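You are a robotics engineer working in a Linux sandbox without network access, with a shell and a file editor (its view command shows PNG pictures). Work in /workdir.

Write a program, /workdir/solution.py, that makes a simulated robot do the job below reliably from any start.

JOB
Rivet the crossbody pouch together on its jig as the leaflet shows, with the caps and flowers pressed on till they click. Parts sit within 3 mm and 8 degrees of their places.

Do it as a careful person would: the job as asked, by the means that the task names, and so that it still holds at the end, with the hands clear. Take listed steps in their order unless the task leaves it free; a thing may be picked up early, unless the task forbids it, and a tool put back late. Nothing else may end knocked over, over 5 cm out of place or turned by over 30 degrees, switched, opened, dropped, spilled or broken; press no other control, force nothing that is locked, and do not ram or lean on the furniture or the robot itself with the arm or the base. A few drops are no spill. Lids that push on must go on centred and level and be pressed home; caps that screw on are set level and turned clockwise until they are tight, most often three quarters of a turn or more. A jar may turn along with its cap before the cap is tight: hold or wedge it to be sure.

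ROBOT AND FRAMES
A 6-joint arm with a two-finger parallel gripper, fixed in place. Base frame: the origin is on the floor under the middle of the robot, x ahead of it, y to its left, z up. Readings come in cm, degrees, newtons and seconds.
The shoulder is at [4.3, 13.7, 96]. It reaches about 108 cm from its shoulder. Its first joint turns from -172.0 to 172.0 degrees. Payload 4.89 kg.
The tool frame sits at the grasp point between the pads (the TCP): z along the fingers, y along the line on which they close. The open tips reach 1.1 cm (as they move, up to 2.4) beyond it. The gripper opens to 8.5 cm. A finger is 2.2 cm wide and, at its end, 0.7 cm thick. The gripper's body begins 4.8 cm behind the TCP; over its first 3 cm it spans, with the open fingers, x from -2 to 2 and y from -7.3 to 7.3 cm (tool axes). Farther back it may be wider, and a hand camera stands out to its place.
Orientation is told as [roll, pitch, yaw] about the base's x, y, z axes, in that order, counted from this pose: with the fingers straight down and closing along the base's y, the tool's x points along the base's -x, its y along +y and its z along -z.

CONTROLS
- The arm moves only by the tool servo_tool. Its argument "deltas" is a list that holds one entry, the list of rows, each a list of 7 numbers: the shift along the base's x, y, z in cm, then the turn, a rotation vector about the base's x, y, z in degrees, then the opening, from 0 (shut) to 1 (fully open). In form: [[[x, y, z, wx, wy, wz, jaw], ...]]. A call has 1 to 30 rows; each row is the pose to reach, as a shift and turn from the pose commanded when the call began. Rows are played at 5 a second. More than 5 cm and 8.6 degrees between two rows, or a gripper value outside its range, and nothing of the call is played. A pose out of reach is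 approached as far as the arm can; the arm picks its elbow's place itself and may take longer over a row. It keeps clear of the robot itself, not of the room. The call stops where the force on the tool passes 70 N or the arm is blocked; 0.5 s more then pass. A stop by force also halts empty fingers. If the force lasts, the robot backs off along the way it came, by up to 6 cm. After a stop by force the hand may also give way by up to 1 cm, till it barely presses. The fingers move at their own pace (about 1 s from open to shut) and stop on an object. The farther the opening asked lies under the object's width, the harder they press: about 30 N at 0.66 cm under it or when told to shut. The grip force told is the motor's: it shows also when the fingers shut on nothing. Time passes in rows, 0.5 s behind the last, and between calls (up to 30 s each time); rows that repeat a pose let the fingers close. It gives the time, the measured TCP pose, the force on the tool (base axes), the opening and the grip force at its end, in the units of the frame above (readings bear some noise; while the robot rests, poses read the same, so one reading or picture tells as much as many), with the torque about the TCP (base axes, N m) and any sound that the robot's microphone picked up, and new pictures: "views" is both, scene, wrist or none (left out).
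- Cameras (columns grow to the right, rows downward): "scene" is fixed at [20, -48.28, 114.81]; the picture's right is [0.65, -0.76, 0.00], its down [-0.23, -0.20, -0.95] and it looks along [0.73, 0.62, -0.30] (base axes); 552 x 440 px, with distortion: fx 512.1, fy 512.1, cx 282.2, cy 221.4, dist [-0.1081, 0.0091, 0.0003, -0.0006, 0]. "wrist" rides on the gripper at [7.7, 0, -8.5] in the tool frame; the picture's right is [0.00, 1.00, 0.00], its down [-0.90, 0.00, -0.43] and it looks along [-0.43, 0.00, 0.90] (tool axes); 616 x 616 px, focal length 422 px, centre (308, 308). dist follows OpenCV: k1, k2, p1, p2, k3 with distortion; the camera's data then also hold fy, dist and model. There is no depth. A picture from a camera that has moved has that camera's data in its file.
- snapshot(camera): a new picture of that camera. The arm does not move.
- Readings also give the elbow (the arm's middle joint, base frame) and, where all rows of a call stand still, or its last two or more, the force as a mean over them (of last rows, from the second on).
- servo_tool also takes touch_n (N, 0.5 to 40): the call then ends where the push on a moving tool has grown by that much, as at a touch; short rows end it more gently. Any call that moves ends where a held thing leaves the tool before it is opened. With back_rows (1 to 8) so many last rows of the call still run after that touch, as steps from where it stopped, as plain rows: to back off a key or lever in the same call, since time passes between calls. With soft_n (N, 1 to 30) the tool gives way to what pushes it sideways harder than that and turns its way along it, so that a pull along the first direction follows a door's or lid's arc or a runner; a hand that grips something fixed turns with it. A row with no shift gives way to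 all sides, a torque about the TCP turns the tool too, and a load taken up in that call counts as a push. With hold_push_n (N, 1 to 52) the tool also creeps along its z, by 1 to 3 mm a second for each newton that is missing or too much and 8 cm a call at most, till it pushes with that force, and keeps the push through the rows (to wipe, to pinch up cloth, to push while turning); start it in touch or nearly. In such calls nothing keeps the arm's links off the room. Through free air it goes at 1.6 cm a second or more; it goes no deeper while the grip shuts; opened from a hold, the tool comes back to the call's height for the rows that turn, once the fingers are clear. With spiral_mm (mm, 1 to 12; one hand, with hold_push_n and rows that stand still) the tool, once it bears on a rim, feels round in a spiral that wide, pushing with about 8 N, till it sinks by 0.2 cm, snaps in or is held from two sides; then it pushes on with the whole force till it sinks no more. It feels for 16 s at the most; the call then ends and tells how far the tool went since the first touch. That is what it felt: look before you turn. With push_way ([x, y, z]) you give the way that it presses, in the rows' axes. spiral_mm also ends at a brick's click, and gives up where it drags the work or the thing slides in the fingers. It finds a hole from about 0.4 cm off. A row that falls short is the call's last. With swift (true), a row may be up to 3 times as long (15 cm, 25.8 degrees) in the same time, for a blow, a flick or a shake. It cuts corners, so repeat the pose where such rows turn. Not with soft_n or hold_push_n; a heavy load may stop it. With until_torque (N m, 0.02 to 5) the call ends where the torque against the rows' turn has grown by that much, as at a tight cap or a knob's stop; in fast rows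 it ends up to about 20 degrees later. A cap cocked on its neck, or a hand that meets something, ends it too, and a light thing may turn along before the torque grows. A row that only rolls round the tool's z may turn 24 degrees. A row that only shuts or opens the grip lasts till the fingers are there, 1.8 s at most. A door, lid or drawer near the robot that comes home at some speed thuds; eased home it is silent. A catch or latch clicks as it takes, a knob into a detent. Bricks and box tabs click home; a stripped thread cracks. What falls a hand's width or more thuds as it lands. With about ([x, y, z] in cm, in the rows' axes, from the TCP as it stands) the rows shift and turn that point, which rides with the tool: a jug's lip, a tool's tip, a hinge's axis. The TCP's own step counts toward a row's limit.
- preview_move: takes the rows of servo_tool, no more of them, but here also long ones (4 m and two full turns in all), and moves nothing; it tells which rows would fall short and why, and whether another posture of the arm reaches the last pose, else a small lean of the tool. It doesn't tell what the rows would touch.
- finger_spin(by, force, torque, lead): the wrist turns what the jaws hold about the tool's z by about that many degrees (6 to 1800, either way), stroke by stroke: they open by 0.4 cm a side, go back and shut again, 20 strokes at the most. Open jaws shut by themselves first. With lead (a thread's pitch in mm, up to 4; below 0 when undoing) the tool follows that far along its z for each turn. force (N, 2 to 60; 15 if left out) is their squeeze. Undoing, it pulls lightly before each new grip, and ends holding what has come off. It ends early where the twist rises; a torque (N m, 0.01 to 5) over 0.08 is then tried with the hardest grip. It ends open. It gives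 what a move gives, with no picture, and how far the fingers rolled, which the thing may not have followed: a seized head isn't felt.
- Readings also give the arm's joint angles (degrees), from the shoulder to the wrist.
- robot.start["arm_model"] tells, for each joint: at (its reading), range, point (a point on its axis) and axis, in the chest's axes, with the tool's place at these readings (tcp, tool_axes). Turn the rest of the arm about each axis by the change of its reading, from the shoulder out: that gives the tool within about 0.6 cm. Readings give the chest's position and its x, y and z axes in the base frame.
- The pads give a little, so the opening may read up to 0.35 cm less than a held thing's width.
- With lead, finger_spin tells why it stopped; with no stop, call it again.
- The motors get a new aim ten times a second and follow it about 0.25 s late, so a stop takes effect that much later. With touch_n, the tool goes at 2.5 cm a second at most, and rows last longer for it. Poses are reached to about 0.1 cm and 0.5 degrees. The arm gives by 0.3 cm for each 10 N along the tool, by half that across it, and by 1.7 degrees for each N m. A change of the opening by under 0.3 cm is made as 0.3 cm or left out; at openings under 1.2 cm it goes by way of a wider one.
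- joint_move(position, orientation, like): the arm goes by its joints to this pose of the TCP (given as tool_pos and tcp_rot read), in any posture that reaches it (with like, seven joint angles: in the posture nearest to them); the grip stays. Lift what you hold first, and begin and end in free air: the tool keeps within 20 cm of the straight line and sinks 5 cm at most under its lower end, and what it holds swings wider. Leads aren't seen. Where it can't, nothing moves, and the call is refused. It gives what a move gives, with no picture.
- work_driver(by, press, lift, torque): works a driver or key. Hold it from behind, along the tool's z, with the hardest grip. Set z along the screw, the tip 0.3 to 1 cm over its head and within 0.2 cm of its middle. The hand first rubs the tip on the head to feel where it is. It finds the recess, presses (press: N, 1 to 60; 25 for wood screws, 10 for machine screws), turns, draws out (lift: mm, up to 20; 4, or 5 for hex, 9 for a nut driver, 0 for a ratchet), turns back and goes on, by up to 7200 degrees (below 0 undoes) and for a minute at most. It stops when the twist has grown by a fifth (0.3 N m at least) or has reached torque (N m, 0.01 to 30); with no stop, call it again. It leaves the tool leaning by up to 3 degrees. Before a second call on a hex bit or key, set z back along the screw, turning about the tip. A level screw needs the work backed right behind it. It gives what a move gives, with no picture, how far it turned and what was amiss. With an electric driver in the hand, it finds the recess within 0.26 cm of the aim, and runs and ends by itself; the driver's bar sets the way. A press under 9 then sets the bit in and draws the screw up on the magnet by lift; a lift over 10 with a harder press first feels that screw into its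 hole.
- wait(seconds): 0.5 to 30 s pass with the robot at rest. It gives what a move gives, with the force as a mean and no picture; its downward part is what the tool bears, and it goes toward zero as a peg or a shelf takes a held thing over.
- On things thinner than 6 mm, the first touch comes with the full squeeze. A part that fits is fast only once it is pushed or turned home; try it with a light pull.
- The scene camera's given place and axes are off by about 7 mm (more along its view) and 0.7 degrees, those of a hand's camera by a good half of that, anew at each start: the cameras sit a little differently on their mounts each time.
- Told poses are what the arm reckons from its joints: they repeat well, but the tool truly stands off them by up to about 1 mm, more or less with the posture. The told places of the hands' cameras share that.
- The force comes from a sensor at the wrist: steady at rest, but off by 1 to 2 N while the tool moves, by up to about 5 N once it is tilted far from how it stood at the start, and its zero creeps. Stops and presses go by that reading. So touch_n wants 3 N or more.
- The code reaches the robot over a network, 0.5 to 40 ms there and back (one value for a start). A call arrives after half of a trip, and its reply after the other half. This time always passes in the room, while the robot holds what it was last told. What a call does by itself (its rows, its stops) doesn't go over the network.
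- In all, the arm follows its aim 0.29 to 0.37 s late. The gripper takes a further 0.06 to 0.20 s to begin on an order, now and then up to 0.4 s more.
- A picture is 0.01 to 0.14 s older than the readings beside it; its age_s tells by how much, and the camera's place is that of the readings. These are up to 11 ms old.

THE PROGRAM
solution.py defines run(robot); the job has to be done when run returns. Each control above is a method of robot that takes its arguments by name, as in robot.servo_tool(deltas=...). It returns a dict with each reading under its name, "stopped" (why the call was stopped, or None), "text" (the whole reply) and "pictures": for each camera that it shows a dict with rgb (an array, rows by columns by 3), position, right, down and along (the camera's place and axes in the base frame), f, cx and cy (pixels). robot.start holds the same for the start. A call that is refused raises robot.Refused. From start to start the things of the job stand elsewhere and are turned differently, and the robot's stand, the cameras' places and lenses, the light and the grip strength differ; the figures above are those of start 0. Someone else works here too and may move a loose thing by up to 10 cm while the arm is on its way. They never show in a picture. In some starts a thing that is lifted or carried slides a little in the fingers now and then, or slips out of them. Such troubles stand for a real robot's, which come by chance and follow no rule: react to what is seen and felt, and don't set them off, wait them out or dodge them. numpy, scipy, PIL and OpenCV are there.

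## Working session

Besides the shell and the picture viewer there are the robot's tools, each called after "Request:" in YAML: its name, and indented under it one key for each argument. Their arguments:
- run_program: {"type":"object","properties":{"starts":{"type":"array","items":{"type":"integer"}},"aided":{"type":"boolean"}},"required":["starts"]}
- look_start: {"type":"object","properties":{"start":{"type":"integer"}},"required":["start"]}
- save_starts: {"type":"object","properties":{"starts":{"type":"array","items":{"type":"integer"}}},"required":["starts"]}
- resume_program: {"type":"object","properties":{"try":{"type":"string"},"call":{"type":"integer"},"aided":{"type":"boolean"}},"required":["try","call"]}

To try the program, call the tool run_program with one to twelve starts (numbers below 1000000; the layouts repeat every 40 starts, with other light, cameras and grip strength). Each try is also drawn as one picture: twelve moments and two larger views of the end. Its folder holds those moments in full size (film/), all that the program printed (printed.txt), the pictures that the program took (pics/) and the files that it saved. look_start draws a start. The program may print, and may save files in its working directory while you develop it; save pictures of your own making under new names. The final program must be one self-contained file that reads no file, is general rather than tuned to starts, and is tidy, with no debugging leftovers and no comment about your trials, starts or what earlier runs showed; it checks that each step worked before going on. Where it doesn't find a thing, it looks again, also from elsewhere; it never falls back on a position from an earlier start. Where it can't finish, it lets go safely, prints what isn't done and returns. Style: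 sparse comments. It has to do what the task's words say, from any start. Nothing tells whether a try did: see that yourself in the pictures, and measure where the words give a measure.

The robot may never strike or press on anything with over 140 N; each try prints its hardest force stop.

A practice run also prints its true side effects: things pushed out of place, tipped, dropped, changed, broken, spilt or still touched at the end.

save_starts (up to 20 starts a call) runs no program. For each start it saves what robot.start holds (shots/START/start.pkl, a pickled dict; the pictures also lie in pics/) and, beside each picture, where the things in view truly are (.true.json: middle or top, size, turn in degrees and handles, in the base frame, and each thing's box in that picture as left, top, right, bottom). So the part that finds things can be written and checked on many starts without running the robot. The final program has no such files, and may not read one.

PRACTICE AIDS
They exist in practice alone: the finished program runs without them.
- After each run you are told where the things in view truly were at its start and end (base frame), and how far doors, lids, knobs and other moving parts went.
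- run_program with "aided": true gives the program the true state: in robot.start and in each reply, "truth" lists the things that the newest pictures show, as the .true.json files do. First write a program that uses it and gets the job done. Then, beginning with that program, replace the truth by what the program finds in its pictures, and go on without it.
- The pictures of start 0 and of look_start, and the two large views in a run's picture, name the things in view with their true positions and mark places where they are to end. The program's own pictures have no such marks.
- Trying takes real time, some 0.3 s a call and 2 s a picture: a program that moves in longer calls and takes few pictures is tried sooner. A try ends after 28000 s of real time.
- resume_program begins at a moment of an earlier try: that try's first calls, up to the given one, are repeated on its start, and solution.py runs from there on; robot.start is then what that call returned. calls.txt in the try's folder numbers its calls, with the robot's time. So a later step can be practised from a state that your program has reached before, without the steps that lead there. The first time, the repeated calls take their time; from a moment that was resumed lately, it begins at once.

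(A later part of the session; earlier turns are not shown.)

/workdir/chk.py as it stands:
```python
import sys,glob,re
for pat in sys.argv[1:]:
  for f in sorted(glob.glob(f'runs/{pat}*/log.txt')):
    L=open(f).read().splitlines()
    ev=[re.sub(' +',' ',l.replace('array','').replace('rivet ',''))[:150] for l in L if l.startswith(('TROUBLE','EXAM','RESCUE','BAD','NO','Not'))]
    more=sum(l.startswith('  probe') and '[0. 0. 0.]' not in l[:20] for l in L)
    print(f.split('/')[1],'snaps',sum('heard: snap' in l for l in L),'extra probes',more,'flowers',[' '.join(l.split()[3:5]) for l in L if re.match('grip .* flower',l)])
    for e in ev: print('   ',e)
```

```bash
cd /workdir && python chk.py 026 && cat runs/026_start50/log.txt | tail -80
```

```text
026_start50 snaps 7 extra probes 0 flowers ['2.15 16.4', '2.15 16.8', '2.15 16.6', '1.87 7.8', '2.18 14.7', '2.15 14.5', '2.18 15.4', '2.18 16.8', '2.15 16.3', '2.15 15.3']
    BAD v63 pink flower [0. 0. 0.] 0.0033683170908885974 0.0 [0.]
    BAD v64 pink flower [0. 0. 0.] 0.0033683170908885974 0.0 [0.]
    EXAMINED v68 pink flower [-4.68 2.2 -0.68] [('pink flower', ([-4.68, 2.19, -1.45]), 0, -4, 2.26)]
    BAD v71 pink flower [-0.1 0.17 0.03] 1.6930919287209345 -0.0848961460282851 [0.07]
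    BAD v72 pink flower [-0.16 0.09 0.05] 2.3242921482999583 2.864895668432581 [0.07]
    EXAMINED v76 pink flower [3.41 1.33 1.19] [('pink flower', ([3.18, 1.45, 1.14]), 29, 1, 1.73)]
    RESCUE pink flower 2.15 0.0 0 18.0 0 to [ -4.24 -17.44 1.85]
    EXAMINED v80 pink flower [ -3.72 -17.4 -0.18] []
    EXAMINED v88 pink flower [3.56 1.53 1.39] [('pink flower', ([3.19, 1.52, 1.1 ]), 0, 0, 2.14)]
    EXAMINED v95 pink flower [3.47 1.56 1.39] [('pink flower', ([3.09, 1.52, 1.14]), 0, -1, 2.14)]
    EXAMINED v102 pink flower [3.51 1.46 1.39] [('pink flower', ([3.16, 1.45, 1.12]), 0, -3, 1.95)]
    EXAMINED v109 pink flower [3.4 1.46 1.39] [('pink flower', ([3.04, 1.46, 1.12]), 0, -3, 2.22)]
    EXAMINED v116 pink flower [3.4 1.51 1.39] [('pink flower', ([3.04, 1.5 , 1.13]), 0, 3, 2.0)]
    EXAMINED v123 pink flower [3.38 1.53 1.39] [('pink flower', ([3.04, 1.53, 1.11]), 0, -1, 2.05)]
    Not done: pink flower (the pink flower would not go into its place).
026_start53 snaps 8 extra probes 0 flowers ['2.12 17.7', '2.12 17.9']
026_start54 snaps 8 extra probes 0 flowers ['2.07 18.9', '2.07 19.1']
    TROUBLE cap 5 the part left the fingers v53 [ 1.16 -0.87 5.06] 0.0
    EXAMINED v57 post [ 2.43 -6.36 0.45] [('cap', ([ 2.39, -6.35, 0.01]), 0, 0, 2.6)]
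026_start56 snaps 8 extra probes 0 flowers ['2.13 18.4', '2.13 17.9']
026_start60 snaps 8 extra probes 0 flowers ['2.12 16.1', '2.16 16.1']
026_start61 snaps 8 extra probes 9 flowers ['2.18 14.9', '2.18 14.2']
    TROUBLE post 4 the part left the fingers v18 [ -4.87 -20.48 3.73] 0.0
    EXAMINED v22 post [ -4.65 -20.45 -0.08] [('post', ([ -4.67, -20.46, -0.88]), 0, 0, 2.6)]
    TROUBLE left tab the strap tab is not where it was v44 [ -3.73 -32.45 5.01] 1.5
    EXAMINED v48 post [ 1.33 -25.87 -0.58] [('strap tab', ([ 0.7 , -23.85, -0.92]), 0, -73, 2.65)]
026_start63 snaps 8 extra probes 0 flowers ['2.03 22.4', '2.03 22.3']
026_start64 snaps 8 extra probes 0 flowers ['2.13 15.8', '2.13 16.0']
    TROUBLE post 4 the post is not where it was v18 [ -6.03 -21.5 5.14] 2.01
    EXAMINED v22 post [ -2.99 -16.95 -0.08] [('post', ([ -2.93, -16.96, -0.89]), 0, 0, 2.65)]
== step 18 call 272 t 587.5
plan pink flower 0.9 18.0 0 0 0.18
close v89 pink flower [88.48  7.98 77.43] d [ 0.01  0.01 -0.  ] [ 0.    0.   -0.12] [0.94] [185]
plan pink flower 0.9 18.0 0 0 0.18
grip pink flower 2.15 14.5 [0.01 0.01 0.05] [-0.06 -0.04  0.43] 76.3
hand v90 pink flower [88.12  8.05 78.23] d [-0.   -0.03 -0.02] [0.07 0.75 0.4 ] [0.7] [125]
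  twist 0.4018958980587115 0.5701713089982414
mark v90 pocket's face [85.45  6.35 76.79] d [ 0.18 -0.1   0.  ] [ 0.   -0.01  0.05] [0.95] [341]
  probe [0. 0. 0.] [-0.01  0.02  0.74] [-0.    0.    0.38] [-0.03 -0.05 -0.22] [-0.2 -0.2  4.5]
after v91 pink flower [88.5   7.97 77.29] d [0.16 0.01 0.09] [ 0.01  0.11 -0.75] [0.93] [183]
  tips 0 [ 0.04 -0.02  0.16] [-0.3  0.2  3.4]
  push 1.1 [ 0.08 -0.02  0.12] [-1.5  0.2 21.3]
  push 1.5 [ 0.1  -0.03  0.11] [-0.5  0.  28.1]
note v92 [('pfl', 3.5, 1.6)] odd [('back panel', 3.3, 0.2), ('back panel', 3.3, 0.3), ('back panel', 3.4, 0.1)]
EXAMINED v95 pink flower [3.47 1.56 1.39] [('pink flower', array([3.09, 1.52, 1.14]), 0, -1, 2.14)]
== step 18 call 291 t 629.3
== step 18 call 291 t 629.3
plan pink flower 0.9 18.0 0 -1 0.3
close v96 pink flower [88.35  7.98 77.47] d [-0.02  0.   -0.  ] [ 0.    0.   -0.11] [0.95] [184]
plan pink flower 0.9 18.0 0 -1 0.3
grip pink flower 2.18 15.4 [-0.01  0.03 -0.01] [ 0.07 -0.01  0.34] 76.8
hand v97 pink flower [88.31  8.01 78.22] d [ 0.06 -0.02 -0.01] [-0.04  0.08 -1.2 ] [0.68] [124]
  twist 2.8027924274643397 0.5141773696872027
mark v97 pocket's face [85.44  6.36 76.8 ] d [ 0.18 -0.11  0.  ] [ 0.    0.   -0.08] [0.95] [340]
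  probe [0. 0. 0.] [-0.01 -0.02  0.68] [0.04 0.01 0.39] [ 0.06 -0.03 -0.07] [-0.3  0.4  4.8]
after v98 pink flower [88.52  7.91 77.29] d [ 0.18 -0.04  0.09] [ 0.07  0.24 -2.72] [0.91] [183]
  tips 0 [0.02 0.03 0.15] [-0.6  0.2  4.7]
  push 1.1 [ 0.06 -0.01  0.12] [-1.6  0.3 22. ]
  push 1.5 [ 0.09 -0.02  0.11] [ 0.1  0.1 28.6]
note v99 [('pfl', 3.5, 1.5)] odd [('back panel', 2.6, -7.6), ('back panel', 3.3, 0.1), ('back panel', 3.3, 0.3), ('back panel', 3.6, -0.2)]
EXAMINED v102 pink flower [3.51 1.46 1.39] [('pink flower', array([3.16, 1.45, 1.12]), 0, -3, 1.95)]
== step 18 call 311 t 673.8
== step 18 call 311 t 673.8
plan pink flower 0.9 18.0 0 -3 0.28
close v103 pink flower [88.43  7.9  77.45] d [-0. -0. -0.] [0.   0.   0.22] [0.94] [185]
plan pink flower 0.9 18.0 0 -3 0.28
grip pink flower 2.18 16.8 [0.01 0.01 0.02] [ 0.04 -0.17  0.29] 76.6
hand v104 pink flower [88.19  8.1  78.22] d [ 0.03 -0.   -0.  ] [-0.02  0.17 -1.28] [0.56] [125]
  twist 2.723054902729359 0.45922593765824027
mark v104 pocket's face [85.4   6.38 76.79] d [ 0.13 -0.08 -0.  ] [ 0.   -0.   -0.05] [0.95] [343]
  probe [0. 0. 0.] [ 0.01 -0.05  0.72] [ 0.04 -0.01  0.4 ] [ 0.07 -0.13  0.02] [-0.2  0.6  4.9]
after v105 pink flower [88.46  7.91 77.29] d [ 0.16 -0.07  0.1 ] [-0.03  0.12 -3.21] [0.91] [186]
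  tips 0 [ 0.02 -0.02  0.16] [0.2 0.6 3.3]
  push 1.1 [ 0.05 -0.03  0.11] [-1.5  0.4 21.8]
  push 1.5 [ 0.08 -0.    0.1 ] [-1.3 -0.7 28.9]
note v106 [('pfl', 3.4, 1.5)] odd [('back panel', 2.3, -7.5), ('back panel', 3.3, 0.1), ('back panel', 3.2, 0.3), ('back panel', 3.4, -0.1)]
EXAMINED v109 pink flower [3.4  1.46 1.39] [('pink flower', array([3.04, 1.46, 1.12]), 0, -3, 2.22)]
== step 18 call 331 t 717.5
== step 18 call 331 t 717.5
plan pink flower 0.9 18.0 0 -3 0.28
close v110 pink flower [88.32  7.91 77.46] d [ 0.01  0.   -0.  ] [0.   0.   0.03] [0.95] [186]
plan pink flower 0.9 18.0 0 -3 0.28
grip pink flower 2.15 16.3 [0.   0.01 0.01] [-0.12 -0.23  0.12] 76.8
hand v111 pink flower [88.21  8.02 78.24] d [ 0.04 -0.05 -0.01] [0.02 0.25 1.37] [0.64] [124]
  twist -2.6295544384682046 0.5048677926462755
mark v111 pocket's face [85.38  6.38 76.79] d [ 0.11 -0.08  0.  ] [ 0.    0.   -0.07] [0.95] [341]
  probe [0. 0. 0.] [ 0.04 -0.02  0.68] [ 0.05 -0.01  0.38] [ 0.01 -0.05  0.22] [-1.  -0.4  5.8]
after v112 pink flower [88.43  8.03 77.28] d [0.15 0.05 0.08] [-0.1   0.16  2.82] [0.91] [185]
  tips 0 [0.01 0.02 0.16] [-0.3  0.3  3.7]
  push 1.1 [ 0.03 -0.03  0.14] [-2.   0.3 22. ]
  push 1.5 [ 0.08 -0.04  0.13] [ 0.   0.4 28.9]
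note v113 [('pfl', 3.4, 1.5)] odd [('back panel', 3.3, 0.1), ('back panel', 3.2, 0.3), ('back panel', 3.3, -0.0)]
EXAMINED v116 pink flower [3.4  1.51 1.39] [('pink flower', array([3.04, 1.5 , 1.13]), 0, 3, 2.0)]
== step 18 call 350 t 760.0
== step 18 call 350 t 760.0
plan pink flower 0.9 18.0 0 3 0.2
close v117 pink flower [88.31  7.93 77.46] d [-0.   -0.03 -0.  ] [ 0.    0.   -0.18] [0.95] [186]
plan pink flower 0.9 18.0 0 3 0.2
grip pink flower 2.15 15.3 [0.01 0.03 0.05] [-0.01 -0.14  0.48] 77.0
hand v118 pink flower [88.25  7.98 78.23] d [ 0.05 -0.04 -0.01] [-0.14  0.37  0.52] [0.66] [123]
  twist 0.5236084221571673 0.5196974437044398
mark v118 pocket's face [85.35  6.38 76.8 ] d [ 0.08 -0.08  0.  ] [ 0.    0.   -0.03] [0.94] [346]
  probe [0. 0. 0.] [ 0.03 -0.02  0.75] [ 0.03 -0.01  0.37] [ 0.14 -0.23 -0.12] [-0.4  0.1  5.4]
after v119 pink flower [88.4   7.95 77.3 ] d [ 0.16 -0.02  0.11] [ 0.16  0.21 -0.25] [0.91] [182]
  tips 0 [ 0.01 -0.04  0.13] [-1.4  0.1  4.8]
  push 1.1 [ 0.03 -0.02  0.07] [-2.   0.  21.8]
  push 1.5 [ 0.06 -0.    0.06] [-1.7 -1.  29.2]
note v120 [('pfl', 3.4, 1.5)] odd [('back panel', 2.3, -7.5), ('back panel', 3.3, 0.1), ('back panel', 3.2, 0.3), ('back panel', 3.4, -0.0)]
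EXAMINED v123 pink flower [3.38 1.53 1.39] [('pink flower', array([3.04, 1.53, 1.11]), 0, -1, 2.05)]
Not done: pink flower (the pink flower would not go into its place).
```

```bash
cd /workdir && cat src/a_geom.py src/b_shapes.py src/c_vision.py
```

```text
"""Rivets the crossbody pouch together on its jig, in the leaflet's order. Units: cm, degrees, N."""
import collections
import contextlib
import copy
import functools
import itertools

import cv2
import numpy as np
from scipy.optimize import least_squares
from scipy.spatial.transform import Rotation

UP = np.array([0.0, 0.0, 1.0])
TOOL_DOWN = np.diag([-1.0, 1.0, -1.0])


def turn(vector):
    return Rotation.from_rotvec(np.array(vector, float), degrees=True).as_matrix()


def turn_of(matrix):
    return Rotation.from_matrix(matrix).as_rotvec(degrees=True)


def wrap(angle, period=360.0):
    return (angle + period / 2) % period - period / 2


def heading(vector):
    return float(np.degrees(np.arctan2(vector[1], vector[0])))


def apart(a, b):
    return float(np.hypot(a[0] - b[0], a[1] - b[1]))


def leaning(yaw, lean):
    """Tool axes with the fingertips swung out from straight down by lean, toward yaw."""
    return turn([0, 0, yaw]) @ turn([0, -lean, 0]) @ TOOL_DOWN


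class Pose:
    def __init__(self, t=(0, 0, 0), R=None, yaw=0.0):
        self.t = np.array(t, float)
        self.R = turn([0, 0, yaw]) if R is None else R

    def __call__(self, points):
        return np.asarray(points, float) @ self.R.T + self.t

    def __mul__(self, other):
        return Pose(self(other.t), self.R @ other.R)

    def inverse(self):
        return Pose(-self.R.T @ self.t, self.R.T)

    def shifted(self, by):
        return Pose(self.t + by, self.R)

    def raised(self, by):
        return self.shifted(UP * by)

    def turned(self, R, about):
        return Pose(R @ (self.t - about) + about, R @ self.R)

    @property
    def yaw(self):
        return heading(self.R[:, 0])

    @property
    def slant(self):
        return float(np.degrees(np.arccos(np.clip(self.R[2, 2], -1, 1))))


# Shapes are unions of convex point sets. The jig's x runs from its near sockets to the far ones.

def circle(radius, z, centre=(0, 0), n=24):
    a = np.linspace(0, 2 * np.pi, n, endpoint=False)
    return np.c_[centre[0] + radius * np.cos(a), centre[1] + radius * np.sin(a), np.full(n, z)]


def lathe(profile, centre=(0, 0)):
    return np.vstack([circle(r, z, centre) for r, z in profile])


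def box(xs, ys, zs):
    return np.array(list(itertools.product(xs, ys, zs)), float)


def prism(outline, *heights):
    return np.vstack([np.c_[outline[:, :2], np.full(len(outline), z)] for z in heights])


def rounded(x0, x1, half, near, far):
    """Outline of a rectangle whose near and far corners are rounded by these radii."""
    a = np.radians(np.linspace(0, 90, 7))
    side = np.vstack([np.c_[x0 + near * (1 - np.cos(a)), half - near * (1 - np.sin(a))],
                      np.c_[x1 - far * (1 - np.cos(a)), half - far * (1 - np.sin(a))]])
    return np.vstack([side, side * [1, -1]])


class Edge:
    """An outline across which a colour measure drops. With through, it is seen through a hole."""

    def __init__(self, measure, pieces, cover=(), through=False):
        self.measure, self.pieces, self.cover, self.through = measure, list(pieces), list(cover), through


class Part:
    def __init__(self, name, edges, centre, radius, height):
        self.name, self.edges = name, edges
        self.centre, self.radius, self.height = np.array(centre, float), radius, height
        self.pieces = self.proud = [piece for edge in edges for piece in edge.pieces]
        self.holes = np.zeros((1, 3))
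        self.middle = self.centre

    def squashed(self, ratio, yaw):
        """The part turned by yaw, and then squashed along y."""
        shape = turn([0, 0, yaw]).T * [1, ratio, 1]
        edges = [Edge(e.measure, [p @ shape for p in e.pieces], [p @ shape for p in e.cover]) for e in self.edges]
        return Part(self.name, edges, self.centre, self.radius, self.height)


SOCKETS = [np.array([u, v, 0.0]) for u in (13.5, 9.5, 0.0) for v in (4.4, -4.4)]
SOCKET_DEPTH = 0.3
RING_RADIUS = 0.78
SHEET = 0.23
CAP_SEAT = 0.77
MAT_UNDER_JIG = 0.88
TABLE_UNDER_JIG = 1.38
REST_CENTRE = np.array([13.5, 7.6, 0.5])
JIG_SOLIDS = [box((-2.8, 20.2), (-9.9, 9.9), (0,))] + [solid * [1, side, 1] for side in (1, -1) for solid in (
    box((11.8, 15.2), (5.35, 9.85), (0.5,)), box((11.8, 15.2), (5.35, 6.3), (0.85,)))]
MAT_SIZE = (20.35, 28.4)
TRAY_SOLIDS = [box((-11, 11), (-15, 15), (0,))] + [solid * [side, side, 1] for side in (1, -1) for solid in (
    box((10.15, 11), (-15, 15), (0.8,)), box((-11, 11), (14.15, 15), (0.8,)))]

RING = Part("socket ring", [Edge("pink", [circle(0.86, 0, n=36)]), Edge("-pink", [circle(0.72, 0, n=36)])], (0, 0, 0), 0.9, 0)
POST_HEAD = lathe([(0.45, 0.0), (0.605, 0.13), (0.605, 0.24)])
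POST_STEM = lathe([(0.247, 0.23), (0.247, 1.45), (0.147, 1.66)])
POST = Part("rivet post", [Edge("yellow", [POST_HEAD, POST_STEM])], (0, 0, 0.8), 0.6, 1.66)
POST_TIP = Part("post's tip", [Edge("yellow", [lathe([(0.247, 1.0), (0.247, 1.45), (0.147, 1.66)])], [circle(0.3, 0.95)])],
                (0, 0, 1.4), 0.25, 1.66)
CAP_BODY = lathe([(0.54, 0.0), (0.58, 0.17), (0.58, 0.75), (0.53, 0.82), (0.33, 0.9), (0.1, 0.95)])
CAP = Part("rivet cap", [Edge("yellow", [CAP_BODY])], (0, 0, 0.45), 0.6, 0.95)

PETALS = [lathe([(0.535, 0.4), (0.535, 0.81)], c) for c in circle(1.045, 0, n=12)[1::2]]
BUTTON = lathe([(0.58, 0.81), (0.58, 1.1)])
FLOWER_BODY = PETALS + [lathe([(0.95, 0.4), (0.95, 0.81)])]
YELLOW = Part("yellow flower", [Edge("yellow", FLOWER_BODY, [BUTTON])], (0, 0, 0.7), 1.55, 1.17)
PINK = Part("pink flower", [Edge("pink", FLOWER_BODY, [BUTTON])], (0, 0, 0.7), 1.55, 1.17)
STUDS = {YELLOW: np.array([4.7, -1.9, SHEET]), PINK: np.array([2.9, 1.6, SHEET])}
STUD_HEIGHT = 0.5

# A tab's x runs from its hole to its ring.
TAB_STRAP = prism(rounded(-0.83, 3.3, 0.89, 0.2, 0.0), 0, SHEET)
TAB_FOLD = np.vstack([box((2.85 - half, 2.85 + half), (-0.89, 0.89), (z,))
                      for half, z in ((0.48, 0.0), (0.48, 0.7), (0.39, 0.91), (0.18, 1.0))])
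RING_PATH = np.array([(2.85, 1.25, 0.5)] + [(3.48 + 1.27 * np.sin(a), 1.25 * np.cos(a), 0.5)
                                           for a in np.linspace(0, np.pi, 9)] + [(2.85, -1.25, 0.5)])
RING_WIRE = 0.185 * np.vstack([circle(np.cos(a), np.sin(a), n=8) for a in np.radians([-75, -35, 0, 35, 75])])
TAB_RING = [np.vstack([a + RING_WIRE, b + RING_WIRE])
            for a, b in zip(RING_PATH, np.roll(RING_PATH, -1, axis=0))]
TAB_HOLE = [circle(0.35, 0), circle(0.35, SHEET)]
TAB = Part("strap tab", [Edge("-light", [TAB_STRAP, TAB_FOLD], TAB_RING[:-1]),
                         Edge("yellow", TAB_RING[:-1], [TAB_FOLD, TAB_RING[-1]]),
                         Edge("light", TAB_HOLE, through=True)], (2.05, 0, 0.3), 3.0, 1.05)


def panel(name, length, knob, corner):
    holes = [s for s in SOCKETS if s[0] < length]
    knob_body = lathe([(0.75, SHEET), (0.79, 0.45), (0.79, 1.16), (0.65, 1.34)], (knob, 0))
    bores = [[circle(0.34, 0, h), circle(0.34, SHEET, h)] for h in holes]
    face = prism(rounded(0.11, length - 1.01, 4.19, 0.0, max(corner - 1.0, 0.0)), SHEET)
    rim = prism(rounded(-0.9, length, 5.2, 0.8, corner), 0, SHEET)
    edges = [Edge("white", [face], [knob_body] + [b[1] for b in bores]), Edge("-light", [rim], [knob_body]),
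             Edge("tan", [knob_body])] + [Edge("light", b, [face], through=True) for b in bores]
    part = Part(name, edges, (knob, 0, 0.7), 0.8, 1.33)
    part.length, part.holes, part.proud, part.middle = length, np.array(holes), [knob_body], face.mean(axis=0)
    return part


BACK = panel("back panel", 18.3, 16.3, 4.05)
TALL = panel("tall pocket", 14.5, 12.1, 0.0)
SHORT = panel("short pocket", 10.5, 8.1, 0.0)
PANELS = [BACK, TALL, SHORT]
POCKET_FACE = Part("pocket's face", SHORT.edges[:1], SHORT.middle, 0, 0)
FAMILIES = (PANELS, [PINK], [YELLOW], [POST, CAP, TAB])


def family_of(part):
    return next(family for family in FAMILIES if part in family)


FULL_OPENING = 8.5
PAD_HALF = 1.1


def tip_reach(opening):
    """How far the fingertips stand beyond the tool's centre point."""
    return float(np.sqrt(5.7 ** 2 - (opening / 2 - 0.65) ** 2) - 3.3)


def finger_shapes(opening):
    y, z = opening / 2, tip_reach(opening)
    pad = box((-PAD_HALF, PAD_HALF), (y, y + 0.65), (z - 3.8, z))
    back = np.vstack([box((-0.8, 0.8), (y + 0.3, y + 1.35), (z - 0.55,)),
                      box((-0.8, 0.8), (y + 0.3, y + 1.7), (z - 3.8,))])
    links = np.vstack([box((-1.3, 1.3), (y + 0.1, y + 1.6), (z - 3.8,)), box((-0.8, 0.8), (y + 3.4,), (z - 3.8,)),
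                       box((-2.0, 2.0), (0.3, 7.3), (-6.5,))])
    return [piece * [1, side, 1] for piece in (pad, back, links) for side in (1, -1)]


@functools.lru_cache(None)
def finger_points(opening):
    """Points spread over the edges and faces of the fingers."""
    shares = np.linspace(0, 1, 9)[:, None]
    return np.vstack([a + shares * (b - a) for piece in finger_shapes(opening) for a, b in itertools.combinations(piece, 2)])


class Relief:
    """A height map of the bench round the jig."""

    def __init__(self, jig, solids):
        self.corner = jig.t[:2] - (40, 80)
        heights = np.full((1600, 800), jig.t[2] - TABLE_UNDER_JIG, np.float32)
        for solid in sorted(solids + [jig(s) for s in JIG_SOLIDS], key=lambda s: s[:, 2].max()):
            cv2.fillConvexPoly(heights, cv2.convexHull(self.cells(solid)), float(solid[:, 2].max()))
        self.heights = cv2.dilate(heights, np.ones((3, 3)))

    def cells(self, points):
        return np.int32(np.clip(np.round((points[..., :2] - self.corner) * 10), 0, (799, 1599)))

    def __call__(self, points):
        cells = self.cells(points)
        return self.heights[cells[..., 1], cells[..., 0]]

    def clearance(self, tool, *openings):
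        points = tool(np.vstack([finger_points(opening) for opening in openings]))
        return float(np.min(points[:, 2] - self(points)))


class View:
    """A wrist picture, with the camera placed from the tool's pose and the mount."""

    def __init__(self, picture, tool, mount, opening, balance):
        self.picture, self.tool, self.opening = picture, tool, opening
        self.camera = tool * mount
        self.focal = np.array([picture["f"], picture.get("fy", picture["f"])], float)
        self.middle = np.array([picture["cx"], picture["cy"]], float) - 0.5
        rgb = np.asarray(picture["rgb"], np.float32)
        if picture.get("dist") is not None:
            K = np.array([[self.focal[0], 0, self.middle[0]], [0, self.focal[1], self.middle[1]], [0, 0, 1]])
            rgb = cv2.undistort(rgb, K, np.array(picture["dist"], float))
        self.rgb = cv2.GaussianBlur(rgb, (0, 0), 0.7) * np.float32(balance)
        self.measures = {}

    def local(self, points):
        return (np.asarray(points, float) - self.camera.t) @ self.camera.R

    def project(self, points):
        q = self.local(points)
        return q[..., :2] / np.maximum(q[..., 2:], 0.3) * self.focal + self.middle

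    def rays(self, pixels):
        flat = (np.asarray(pixels, float) - self.middle) / self.focal
        return np.concatenate([flat, np.ones_like(flat[..., :1])], axis=-1) @ self.camera.R.T

    def on_plane(self, pixels, z):
        rays = self.rays(pixels)
        return self.camera.t + rays * (z - self.camera.t[2]) / np.minimum(rays[..., 2:], -0.02)

    def scale(self, point):
        return self.focal[0] / max(self.local(point)[2], 1.0)

    def draw(self, pieces, pose):
        mask = np.zeros(self.rgb.shape[:2], np.uint8)
        for piece in pieces:
            hull = cv2.convexHull(np.int32(self.project(pose(piece)) * 16))
            cv2.fillConvexPoly(mask, hull, 1, shift=4)
        return mask

    def free(self):
        hidden = cv2.dilate(self.draw(finger_shapes(self.opening), self.tool), np.ones((5, 5), np.uint8))
        hidden[:2] = hidden[-2:] = hidden[:, :2] = hidden[:, -2:] = 1
        return np.float32(1 - hidden)

    def without(self, things):
        """The same view with these placed parts blanked out."""
        other = copy.copy(self)
        for part, pose in things:
            other.free = other.free * (1 - cv2.dilate(self.draw(part.proud, pose), np.ones((7, 7), np.uint8)))
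        return other

    def brass(self):
        """Where the view is more golden than the ground round about."""
        behind = cv2.morphologyEx(cv2.GaussianBlur(self["gold"], (0, 0), 2.0), cv2.MORPH_OPEN, np.ones((75, 75)))
        return self["gold"] > 0.21 + 0.55 * behind

    def navy(self):
        return np.float32((self["blue"] > 0.0) & (self["light"] < 0.68))

    def __getitem__(self, name):
        if name.startswith("-"):
            return -self[name[1:]]
        if name not in self.measures:
            r, g, b = cv2.split(self.rgb)
            self.measures[name] = np.float32({
                "gold": lambda: (np.minimum(r, g) - b) / (np.minimum(r, g) + b + 20),
                "yellow": lambda: (np.minimum(r, g) - b) / 150,
                "pink": lambda: (r - g) / 150,
                "tan": lambda: (r - b) / 200,
                "brown": lambda: (r - b) / (r + b + 20),
                "red": lambda: (r - np.maximum(g, b)) / (r + 20),
                "green": lambda: (g - r) / (g + r + 20),
                "blue": lambda: (b - g) / (b + g + 20),
                "magenta": lambda: (r + b - 2 * g) / (r + g + b + 30),
                "white": lambda: np.minimum(np.minimum(r, g), b) / 255,
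                "light": lambda: np.sqrt(g / 255),
            }[name]())
        return self.measures[name]

    @staticmethod
    def sample(image, pixels):
        pixels = np.float32(pixels)
        grid = pixels.reshape(-1, pixels.shape[-2] if pixels.ndim > 2 else 1, 2)
        if not grid.size:
            return np.zeros(pixels.shape[:-1], np.float32)
        return cv2.remap(image, grid, None, cv2.INTER_LINEAR).reshape(pixels.shape[:-1])

    def blobs(self, mask, z, least, most):
        """Connected regions with an area between least and most (cm2), as pixel arrays."""
        count, labels, stats, centres = cv2.connectedComponentsWithStats(np.uint8(mask & (self.free > 0)))
        for i in np.flatnonzero(stats[1:, 4] >= 8) + 1:
            spot = self.on_plane(centres[i], z)
            if least <= stats[i, 4] / self.scale(spot) ** 2 <= most and apart(spot, self.camera.t) < 60:
                x, y, w, h = stats[i, :4]
                yield np.argwhere(labels[y:y + h, x:x + w] == i)[:, ::-1] + [x, y]


def hull_of(view, pose, piece):
    """Corners (in the piece's frame and in pixels) and outward normals of a piece's silhouette."""
    pixels = view.project(pose(piece))
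    order = cv2.convexHull(np.float32(pixels), returnPoints=False)[:, 0]
    corners = pixels[order]
    sides = np.roll(corners, -1, axis=0) - corners
    lengths = np.maximum(np.linalg.norm(sides, axis=1), 1e-6)
    normals = sides[:, ::-1] * [1, -1] / lengths[:, None]
    normals *= np.sign(np.sum(normals * (corners - corners.mean(0))))
    return piece[order], corners, normals, lengths


def outline(view, pose, edge):
    """Visible points of an edge, in the part's frame, with their outward normals in the picture."""
    hulls = [hull_of(view, pose, piece) for piece in edge.pieces + edge.cover]
    points, normals = [np.zeros((0, 3))], [np.zeros((0, 2))]
    for k, (corners, _, outward, lengths) in enumerate(hulls[:len(edge.pieces)]):
        ends = np.cumsum(np.minimum(lengths, 900))
        along = np.arange(0.5, ends[-1], max(1.5, ends[-1] / 500))
        side = np.searchsorted(ends, along)
        share = ((ends[side] - along) / np.minimum(lengths, 900)[side])[:, None]
        spots = corners[side] * share + np.roll(corners, -1, axis=0)[side] * (1 - share)
        pixels = view.project(pose(spots))
        keep = (view.sample(view.free, pixels) > 0.99) & (view.local(pose(spots))[:, 2] > 1.5)
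        for j, (_, others, facing, _) in enumerate(hulls):
            if j != k:
                outside = (pixels @ facing.T - np.sum(others * facing, axis=1)).max(axis=1)
                if j >= len(edge.pieces):
                    keep &= outside > 1.5
                else:
                    keep &= outside < 0.1 if edge.through else outside > 0.2
        points.append(spots[keep])
        normals.append(outward[side][keep])
    return np.vstack(points), np.vstack(normals)


def find_drops(view, measure, pixels, normals, reach):
    """Offset along each normal at which the measure drops most, and by how much."""
    steps = np.arange(-reach - 1.5, reach + 1.51, 0.5)
    profile = view.sample(view[measure], pixels[:, None] + steps[:, None] * normals[:, None])
    drop, steps = profile[:, :-4] - profile[:, 4:], steps[2:-2]
    best = np.argmax(drop[:, 1:-1] * np.exp(-0.4 * (steps[1:-1] / reach) ** 2), axis=1) + 1
    before, at, after = (drop[np.arange(len(best)), best + k] for k in (-1, 0, 1))
    bend = np.maximum(2 * at - before - after, 1e-4)
    return steps[best] + 0.5 * np.clip(0.5 * (after - before) / bend, -1, 1), at


class Fit:
    """A part's pose, with the share of each of its edges that was found there, and how snugly."""

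    def __init__(self, part, pose, shares, counts, snug):
        self.part, self.pose, self.shares, self.counts, self.snug = part, pose, shares, counts, snug
        self.share = shares[0]
        self.place = pose(part.middle)
        self.examined = False


FLAT = (0.5, 0.5, 0.01, 0.02, 0.02, 8.0)
ROUND = (0.5, 0.5, 0.01, 0.02, 0.02, 0.02)
FREE = (0.6, 0.6, 0.5, 10.0, 10.0, 10.0)


def fit(views, part, guess, spread, reach=0.5, axes=None):
    """Refines a pose on the part's edges. spread is the doubt in it: shifts and turns along axes."""
    views, edges = views if isinstance(views, list) else [views], part.edges
    axes = np.kron(np.eye(2), np.eye(3) if axes is None else axes)
    prior = np.zeros((6 + len(edges),) * 2)
    prior[:6, :6] = axes @ np.diag(1 / np.square(spread)) @ axes.T
    prior[6:, 6:] = np.eye(len(edges)) / 0.3 ** 2
    pose, bias = guess, np.zeros(len(edges))
    widest = float(np.clip(reach * views[0].scale(guess(part.centre)), 3, 30))
    for width in [widest, widest, *np.geomspace(widest, 2.0, 4)[1:]]:
        pivot = pose(part.centre)
        rows, gaps, groups, seen = [], [], [], []
        for view, (k, edge) in itertools.product(views, enumerate(edges)):
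            points, normals = outline(view, pose, edge)
            world = pose(points)
            gap, drop = find_drops(view, edge.measure, view.project(world), normals, round(2 * width) / 2)
            q, n = view.local(world), normals * view.focal
            pull = np.c_[n, -np.sum(n * q[:, :2], axis=1) / q[:, 2]] / q[:, 2:] @ view.camera.R.T
            rows.append(np.c_[pull, np.radians(np.cross(world - pivot, pull)), np.tile(np.eye(len(edges))[k], (len(q), 1))])
            gaps.append(gap - bias[k])
            groups.append(np.full(len(q), k))
            seen.append(np.clip((drop - 0.02) / 0.05, 0, 1))
        rows, gaps, groups, seen = np.vstack(rows), *map(np.concatenate, (gaps, groups, seen))
        off = np.r_[pivot - guess(part.centre), turn_of(pose.R @ guess.R.T), bias]
        step = np.zeros(len(off))
        for soft in np.geomspace(width / 1.5, max(width / 5, 0.5), 5):
            weight = seen / (1 + ((gaps - rows @ step) / soft) ** 2) ** 2
            step = np.linalg.solve(rows.T @ (rows * weight[:, None]) + prior, rows.T @ (weight * gaps) - prior @ off)
        pose, bias = pose.turned(turn(step[3:6]), pivot).shifted(step[:3]), bias + step[6:]
    gaps = np.where(seen > 0.4, np.abs(gaps - rows @ step), 9)
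    counts = np.bincount(groups, minlength=len(edges))
    shares = np.bincount(groups, gaps < 1, len(edges)) / np.maximum(counts, 1)
    return Fit(part, pose, shares, counts, np.exp(-2 * gaps ** 2).sum() / max(len(gaps), 1))


def find_rings(view, z):
    """Pixels of the middles of the whole red socket rings in a view."""
    r, g, b = cv2.split(view.rgb)
    strength = np.clip(r - np.maximum(g, b) - 8, 0, None)
    mask = cv2.dilate(np.uint8((view["red"] > 0.13) & (view["gold"] < 0.13) & (view["magenta"] > 0.1)), np.ones((3, 3)))
    found = []
    for pixels in view.blobs(mask > 0, z, 0.15, 3.0):
        spots, weight = view.on_plane(pixels, z)[:, :2], strength[pixels[:, 1], pixels[:, 0]] + 1e-3
        root = np.sqrt(weight)
        *centre, rest = np.linalg.lstsq(np.c_[2 * spots, np.ones(len(spots))] * root[:, None],
                                        np.sum(spots ** 2, axis=1) * root, rcond=None)[0]
        radius = np.sqrt(max(rest + np.dot(centre, centre), 0))
        away = spots - centre
        scatter = np.sqrt(np.average((np.linalg.norm(away, axis=1) - radius) ** 2, weights=weight))
        sectors = np.histogram(np.arctan2(away[:, 1], away[:, 0]), 12, (-np.pi, np.pi))[0]
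        if abs(radius / RING_RADIUS - 1) < 0.25 and scatter < 0.12 and np.count_nonzero(sectors) >= 11:
            found.append(view.project([*centre, z]))
    return found
```

```bash
cd /workdir && cat src/d_find.py src/e_arm.py
```

```text
def find_jig(view):
    """The jig's pose from its two lilac rests, borne out by the red rings before them."""
    depth = view.camera.t[2] - 30
    lilac = (view["magenta"] > 0.06) & (view["blue"] > 0.04) & (view["white"] > 0.3)
    rests = [(p.mean(axis=0), len(p)) for p in view.blobs(lilac, depth, 2, 60)]
    best, most = None, 3.5
    for (a, size_a), (b, size_b) in itertools.permutations(rests, 2):
        z = view.camera.t[2] - 30 * 2 * REST_CENTRE[1] / apart(view.on_plane(a, depth), view.on_plane(b, depth))
        left, right = view.on_plane(a, z), view.on_plane(b, z)
        if not all(5 < n / view.scale(p) ** 2 < 18 for n, p in ((size_a, left), (size_b, right))):
            continue
        jig = Pose((left + right) / 2, yaw=heading(left - right) - 90) * Pose(-REST_CENTRE * [1, 0, 1])
        near = np.vstack([circle(r, 0) for r in np.arange(0.3, 1.4, 0.1)])
        redness = [view.sample(view["red"], view.project(jig(s + near))) for s in SOCKETS]
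        rings = sum(np.percentile(r, 93) - np.median(r) > 0.025 for r in redness)
        if rings > most:
            best, most = jig, rings
    return best


def navy_share(view, pixels, z):
    """How much of the ground just outside a region is navy, as a panel's border is."""
    corners = view.on_plane(cv2.convexHull(np.int32(pixels))[:, 0], z)
    middle = (corners.min(axis=0) + corners.max(axis=0)) / 2
    lengths = np.linalg.norm(np.roll(corners, -1, axis=0) - corners, axis=1)
    border = np.vstack([np.linspace(a, b, 1 + int(4 * n)) for a, b, n in zip(corners, np.roll(corners, -1, axis=0), lengths)])
    border += 0.5 * (border - middle) / np.linalg.norm(border - middle, axis=1)[:, None]
    return view.sample(view.navy, view.project(border)).mean()


def regions(view, family, z):
    """The regions of a view that have the colour and about the size of a family of parts."""
    if family is PANELS:
        masks, areas = [view["white"] > level for level in (0.45, 0.3, 0.6)], (25, 170)
    elif PINK in family:
        masks, areas = [(view["magenta"] > 0.1) & (view["red"] > 0.12)], (2.5, 14)
    else:
        masks, areas = [view.brass], (3.5, 14) if YELLOW in family else (0.4, 4.0)
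    for mask in masks:
        for pixels in view.blobs(cv2.morphologyEx(np.uint8(mask), cv2.MORPH_CLOSE, np.ones((3, 3))) > 0, z, *areas):
            if family is not PANELS or navy_share(view, pixels, z) > 0.35:
                yield pixels


def overlap(view, found, pixels):
    """Intersection over union of a fitted silhouette and a region of the picture."""
    region = np.zeros(view.free.shape, np.uint8)
    region[pixels[:, 1], pixels[:, 0]] = 1
    cv2.drawContours(region, cv2.findContours(region, cv2.RETR_EXTERNAL, cv2.CHAIN_APPROX_SIMPLE)[0], -1, 1, -1)
    shape = view.draw(found.part.pieces, found.pose) * np.uint8(view.free)
    return np.count_nonzero(shape & region) / max(np.count_nonzero(shape | region), 1)


def tab_guesses(view, pixels, z):
    """Searches round a piece of gold ring for the navy strap that belongs to it."""
    ring = np.vstack([RING_PATH[1:-1], (RING_PATH[1:-2] + RING_PATH[2:-1]) / 2])
    strap = box((-0.6, 0.7, 1.4, 2.0, 2.8), (-0.6, 0.6), (SHEET,))
    beside = np.vstack([box((0.0, 1.0), (-1.4, 1.4), (0,)), [(-1.3, 0, 0)]])
    middle = view.on_plane(pixels.mean(axis=0), z + 0.5) - UP * 0.5
    shifts = box(np.arange(-1.2, 1.3, 0.2), np.arange(-1.2, 1.3, 0.2), (0,))
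    gold = cv2.GaussianBlur(np.float32(view.brass), (0, 0), 1.0)
    best, most = [], 1.0
    for yaw in range(0, 360, 8):
        pose = Pose(middle, yaw=yaw) * Pose((-4.0, 0, 0))
        score = sum(weight * view.sample(image, view.project(pose(points) + shifts[:, None])).mean(axis=1)
                    for weight, image, points in ((1, gold, ring), (1, view.navy, strap), (-0.3, view.navy, beside)))
        if score.max() > most:
            best, most = [pose.shifted(shifts[np.argmax(score)])], score.max()
    return best


def panel_guesses(view, part, pixels, z):
    """Tells a panel by the size of its white face; its knob shows which way it lies."""
    centre, size, angle = cv2.minAreaRect(np.float32(view.on_plane(pixels, z + SHEET)[:, :2]))
    for quarter in range(4):
        length, width = size[quarter % 2], size[1 - quarter % 2]
        if abs(width / 8.4 - 1) < 0.2 and abs(length / (part.length - 1.1) - 1) < 0.2:
            pose = Pose([*centre, z], yaw=angle + 90 * quarter) * Pose((0.45 - part.length / 2, 0, 0))
            knob = view.sample(view["brown"], view.project(pose(part.centre + circle(0.4, 0))))
            if np.mean(knob > 0.2) > 0.15:
                yield pose


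def guesses(view, part, pixels, z, anyhow):
    """Poses in which a part seen as this region may rest on the level z; with anyhow, fallen over as well."""
    if part in PANELS:
        return panel_guesses(view, part, pixels, z)
    if part is TAB:
        return tab_guesses(view, pixels, z)
    attitudes = [(0, yaw) for yaw in ((0, 20, -20) if part in STUDS else (0,))]
    if anyhow and part in (POST, CAP):
        attitudes += [(106 if part is POST else 90, yaw) for yaw in range(0, 360, 40)] + [(180, 0)] * (part is CAP)
    middle = view.on_plane(pixels.mean(axis=0), z + 0.5) - UP * 0.5
    turns = [turn([0, 0, yaw]) @ turn([0, -tip, 0]) for tip, yaw in attitudes]
    return [Pose(middle - R @ UP * [0.5, 0.5, 0] - UP * (part.pieces[0] @ R[2]).min() * (R[2, 2] < 0.9), R) for R in turns]


def worth(found, sights):
    """How well a fit explains the regions seen; 0 if it does not."""
    if found.part in PANELS:
        marks = found.share - 0.1, found.shares[2] + 0.2
    elif found.part is TAB:
        marks = found.share + 0.22, found.shares[1] + 0.1
    else:
        marks = found.share, np.mean([overlap(view, found, pixels) for view, pixels in sights]) - 0.03
    return sum(marks) + found.snug - 0.04 * (found.pose.slant > 50) if min(marks) > 0.58 else 0


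def identify(sights, parts, levels):
    """The part that best explains a region. Seen from several sides, it need not lie flat on one of the levels."""
    views, anyhow = [view for view, _ in sights], len(sights) > 1
    best, most = None, 0
    for part in parts:
        if part is TAB and most > 2.1:
            break
        starts = sights if part is TAB or part in PANELS else sights[:1]
        for (view, pixels), z in itertools.product(starts, levels):
            for guess in guesses(view, part, pixels, z, anyhow):
                if part in PANELS:
                    spread = (1.0, 1.0, 0.3, 2.0, 2.0, 5.0)
                else:
                    spread = (0.5, 0.5, 0.04 if anyhow else 0.01, 0.02, 0.02, 0.02 if part in (POST, CAP) and guess.slant < 1 else 10)
                fits = [fit(views, part, guess, spread, 0.9 if part in PANELS else 0.4)]
                if anyhow:
                    fits = [fit(views, part, fits[0].pose, spread, 0.3)]
                    fits += [fit(views, part, fit(views, part, fits[0].pose, FREE, 0.5).pose, FREE, 0.3)]
                for found, doubt in zip(fits, (0, 0.3)):
                    found.worth = worth(found, sights) - doubt
                    if found.worth > most:
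                        best, most = found, found.worth
    return best


def find_parts(view, ground, level):
    """The parts that stand whole in a view, and the odd regions that look like parts but fit none.
    ground gives the height under a point, or None where no part can be."""
    found, odd = [], []
    for family in FAMILIES:
        for pixels in list(regions(view, family, level)):
            z = ground(view.on_plane(pixels.mean(axis=0), level + 0.5))
            z = z and ground(view.on_plane(pixels.mean(axis=0), z + 0.5))
            if z is None or view.free[pixels[:, 1], pixels[:, 0]].mean() < 0.5:
                continue
            spot = view.on_plane(pixels.mean(axis=0), z + 0.5)
            if family is PANELS and any(apart(spot, f.place) < 3 for f in found):
                continue
            best = identify([(view, pixels)], family, [z])
            if best:
                found.append(best)
                view = view.without([(best.part, best.pose)])
            else:
                odd.append((family, spot, pixels))
    return found, [(family, spot) for family, spot, pixels in odd if view.free[pixels[:, 1], pixels[:, 0]].mean() > 0.5
                   and not (family is PANELS and any(f.part in PANELS and apart(spot, f.place) < 3 for f in found))]


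def crossing(sights):
    """The point nearest to the lines of sight."""
    rays = [view.rays(pixels.mean(axis=0)) for view, pixels in sights]
    across = [np.eye(3) - np.outer(ray, ray) / (ray @ ray) for ray in rays]
    return np.linalg.solve(sum(across), sum(a @ view.camera.t for a, (view, _) in zip(across, sights)))


def find_strays(views, family, parts, spot, relief):
    """Those of these parts of a family that lie near a spot in any attitude, from views of several sides."""
    reach, link = (8, 5) if family is PANELS else (2.8, 1.5)
    seen = [[(view.on_plane(p.mean(axis=0), spot[2]), p) for p in regions(view, family, spot[2])] for view in views]
    seeds = sorted((place for group in seen for place, _ in group if apart(place, spot) < reach), key=lambda p: apart(p, spot))
    found, tried = [], set()
    for seed in seeds:
        nearest = [(view, *min(group, key=lambda region: apart(region[0], seed))) for view, group in zip(views, seen) if group]
        sights = [(view, pixels) for view, place, pixels in nearest if apart(place, seed) < link]
        areas = [len(pixels) / view.scale(seed) ** 2 for view, pixels in sights]
        sights = [sight for sight, area in zip(sights, areas) if 0.5 < area / np.median(areas) < 1.6]
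        key = tuple(id(pixels) for _, pixels in sights)
        if len(sights) < 2 or key in tried or len(tried) > 5 or any(apart(seed, f.place) < max(link / 1.5, f.part.radius) for f in found):
            continue
        tried.add(key)
        middle = crossing(sights)
        under = relief(middle + np.vstack([circle(share * link, 0) for share in (0.1, 0.3, 0.6)]))
        levels = [z for z, _ in collections.Counter(np.round(under, 2)).most_common(2)]
        best = identify(sights, parts, levels) or identify(sights, parts, [np.clip(middle[2], under.min(), under.max() + 2) - 0.5])
        if best and not any(apart(best.place, f.place) < 0.8 for f in found):
            found.append(best)
    return found


def seen_well(found):
    return found.shares[1] > 0.55 and found.share > 0.3 if found.part is TAB else found.share > 0.65


def refit(view, found, reach):
    spread = ROUND if found.part in (POST, CAP) else (0.5, 0.5, 0.05, 0.5, 0.5, 3) if found.part in PANELS else FLAT
    return fit(view, found.part, found.pose, spread, reach)


class Unfinished(Exception):
    """The job cannot go on."""


class Trouble(Exception):
    """Something went amiss that another attempt may put right."""


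class Arm:
    """Moves the tool through poses and keeps the newest readings."""

    def __init__(self, robot):
        self.robot, self.clicks, self.held_width = robot, 0, None
        self.read(robot.start)
        self.aim, self.jaw = self.tool, min(self.opening, FULL_OPENING)
        model = robot.start["arm_model"]
        points = np.array(model["point"]) + robot.start["chest position"]
        across, tool_z = np.array(model["axis"][1]), self.tool.R[:, 2]

        def gap(a, b):
            return np.linalg.norm(np.cross(a - b, across))

        self.base = points[0]
        self.stretch = gap(points[3], points[1]) + gap(points[4], points[3])
        self.hand = np.dot(self.tool.t - points[5], tool_z)
        wrist = self.tool.t - self.hand * tool_z
        self.side, self.crank = np.dot(wrist - self.base, across), gap(wrist, points[4])

    def read(self, reply):
        self.reply = reply
        self.tool = Pose(reply["tool_pos"], Rotation.from_euler("xyz", reply["tcp_rot"], degrees=True).as_matrix() @ TOOL_DOWN)
        self.opening = reply["gripper_width"]
        self.force = np.array(reply.get("mean force", reply["contact_force"]), float)
        self.clicks += any(line.startswith("heard") and ("snap" in line or "click" in line)
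                           for line in reply["text"].splitlines())

    def bearing(self, pose):
        """Direction of the arm's plane with the tool at a pose."""
        wrist = pose.t - self.hand * pose.R[:, 2] - self.base
        return heading(wrist) - np.degrees(np.arcsin(np.clip(self.side / np.hypot(*wrist[:2]), -1, 1)))

    def slack(self, pose):
        """How much farther the arm could stretch with the tool at a pose."""
        across = turn([0, 0, self.bearing(pose)])[:, 1]
        crank = np.cross(pose.R[:, 2], across)
        end = pose.t - self.hand * pose.R[:, 2] - self.crank * crank / np.linalg.norm(crank) - self.side * across
        return self.stretch - np.linalg.norm(end - self.base)

    def wrist_turn(self, pose):
        return wrap(heading(pose.R[:, 1]) - 90 - self.bearing(pose))

    def reaches(self, pose, slack=0.4):
        return self.slack(pose) > slack and abs(self.wrist_turn(pose)) < 171

    def drawn_in(self, pose, slack):
        while self.slack(pose) < slack:
            pose = pose.shifted(turn([0, 0, self.bearing(pose)]) @ [-0.1, 0, 0])
        return pose

    def between(self, a, b, step):
        """Poses from a to b, turning the way round that the wrist allows."""
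        swing = self.wrist_turn(b) + self.bearing(b) - self.wrist_turn(a) - self.bearing(a)
        rest = turn_of(turn([0, 0, -swing]) @ b.R @ a.R.T)
        count = int(np.ceil(max(np.linalg.norm(b.t - a.t) / step, (abs(swing) + np.linalg.norm(rest)) / 7.5, 1e-3)))
        return [self.drawn_in(Pose(a.t + (b.t - a.t) * s, turn([0, 0, swing * s]) @ turn(rest * s) @ a.R), 0.05)
                for s in np.arange(1, count + 1) / count]

    def play(self, poses, opening=None, look=False, **options):
        """Plays poses as rows. Returns whether the last one was reached without a stop."""
        self.jaw = self.jaw if opening is None else opening
        for first in range(0, len(poses), 28):
            rows = np.round([[*(p.t - self.aim.t), *turn_of(p.R @ self.aim.R.T), self.jaw / FULL_OPENING]
                             for p in poses[first:first + 28]], 2)
            views = "wrist" if look and first + 28 >= len(poses) else "none"
            self.read(self.robot.servo_tool(deltas=[rows.tolist()], views=views, **options))
            log_call(self, None)  #DEV
            stopped = self.reply["stopped"] or "out of reach" in self.reply["text"]
            self.aim = self.tool if stopped else Pose(self.aim.t + rows[-1, :3], turn(rows[-1, 3:6]) @ self.aim.R)
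            if self.held_width and self.opening < self.held_width - 0.3:
                self.held_width = None
                raise Trouble("the part left the fingers")
            if stopped:
                return False
        return True

    def move(self, *way, step=4.0, **options):
        poses = []
        for pose in way:
            poses += self.between(poses[-1] if poses else self.aim, pose, step)
        reached = self.play(poses + poses[-1:], **options)
        if reached and np.linalg.norm(self.tool.t - self.aim.t) < 0.15:
            drift = turn(0.25 * turn_of(self.tool.R @ self.aim.R.T))
            self.aim = Pose(self.aim.t + 0.25 * (self.tool.t - self.aim.t), drift @ self.aim.R)
        return reached

    def settle(self, pose, points, within):
        """Comes to a pose afresh until these points, which ride with the tool, read as in place."""
        for attempt in range(7):
            miss = self.tool(points) - pose(points)
            if np.hypot(miss[:, 0], miss[:, 1]).max() < within * (1 + attempt / 8) and np.abs(miss[:, 2]).max() < 0.2:
                return
            aside = pose.shifted(turn([0, 0, 100 * attempt]) @ [0.2, 0.15, 0.1])
            if np.ptp(miss, axis=0).max() > within / 2:
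                aside = aside.turned(turn([0, 0, 1.5 * (-1) ** attempt]), aside.t)
            self.move(aside, aside, pose, step=1.0)

    def grip(self, opening):
        self.held_width = None
        self.play([self.aim] * 3, opening)
```

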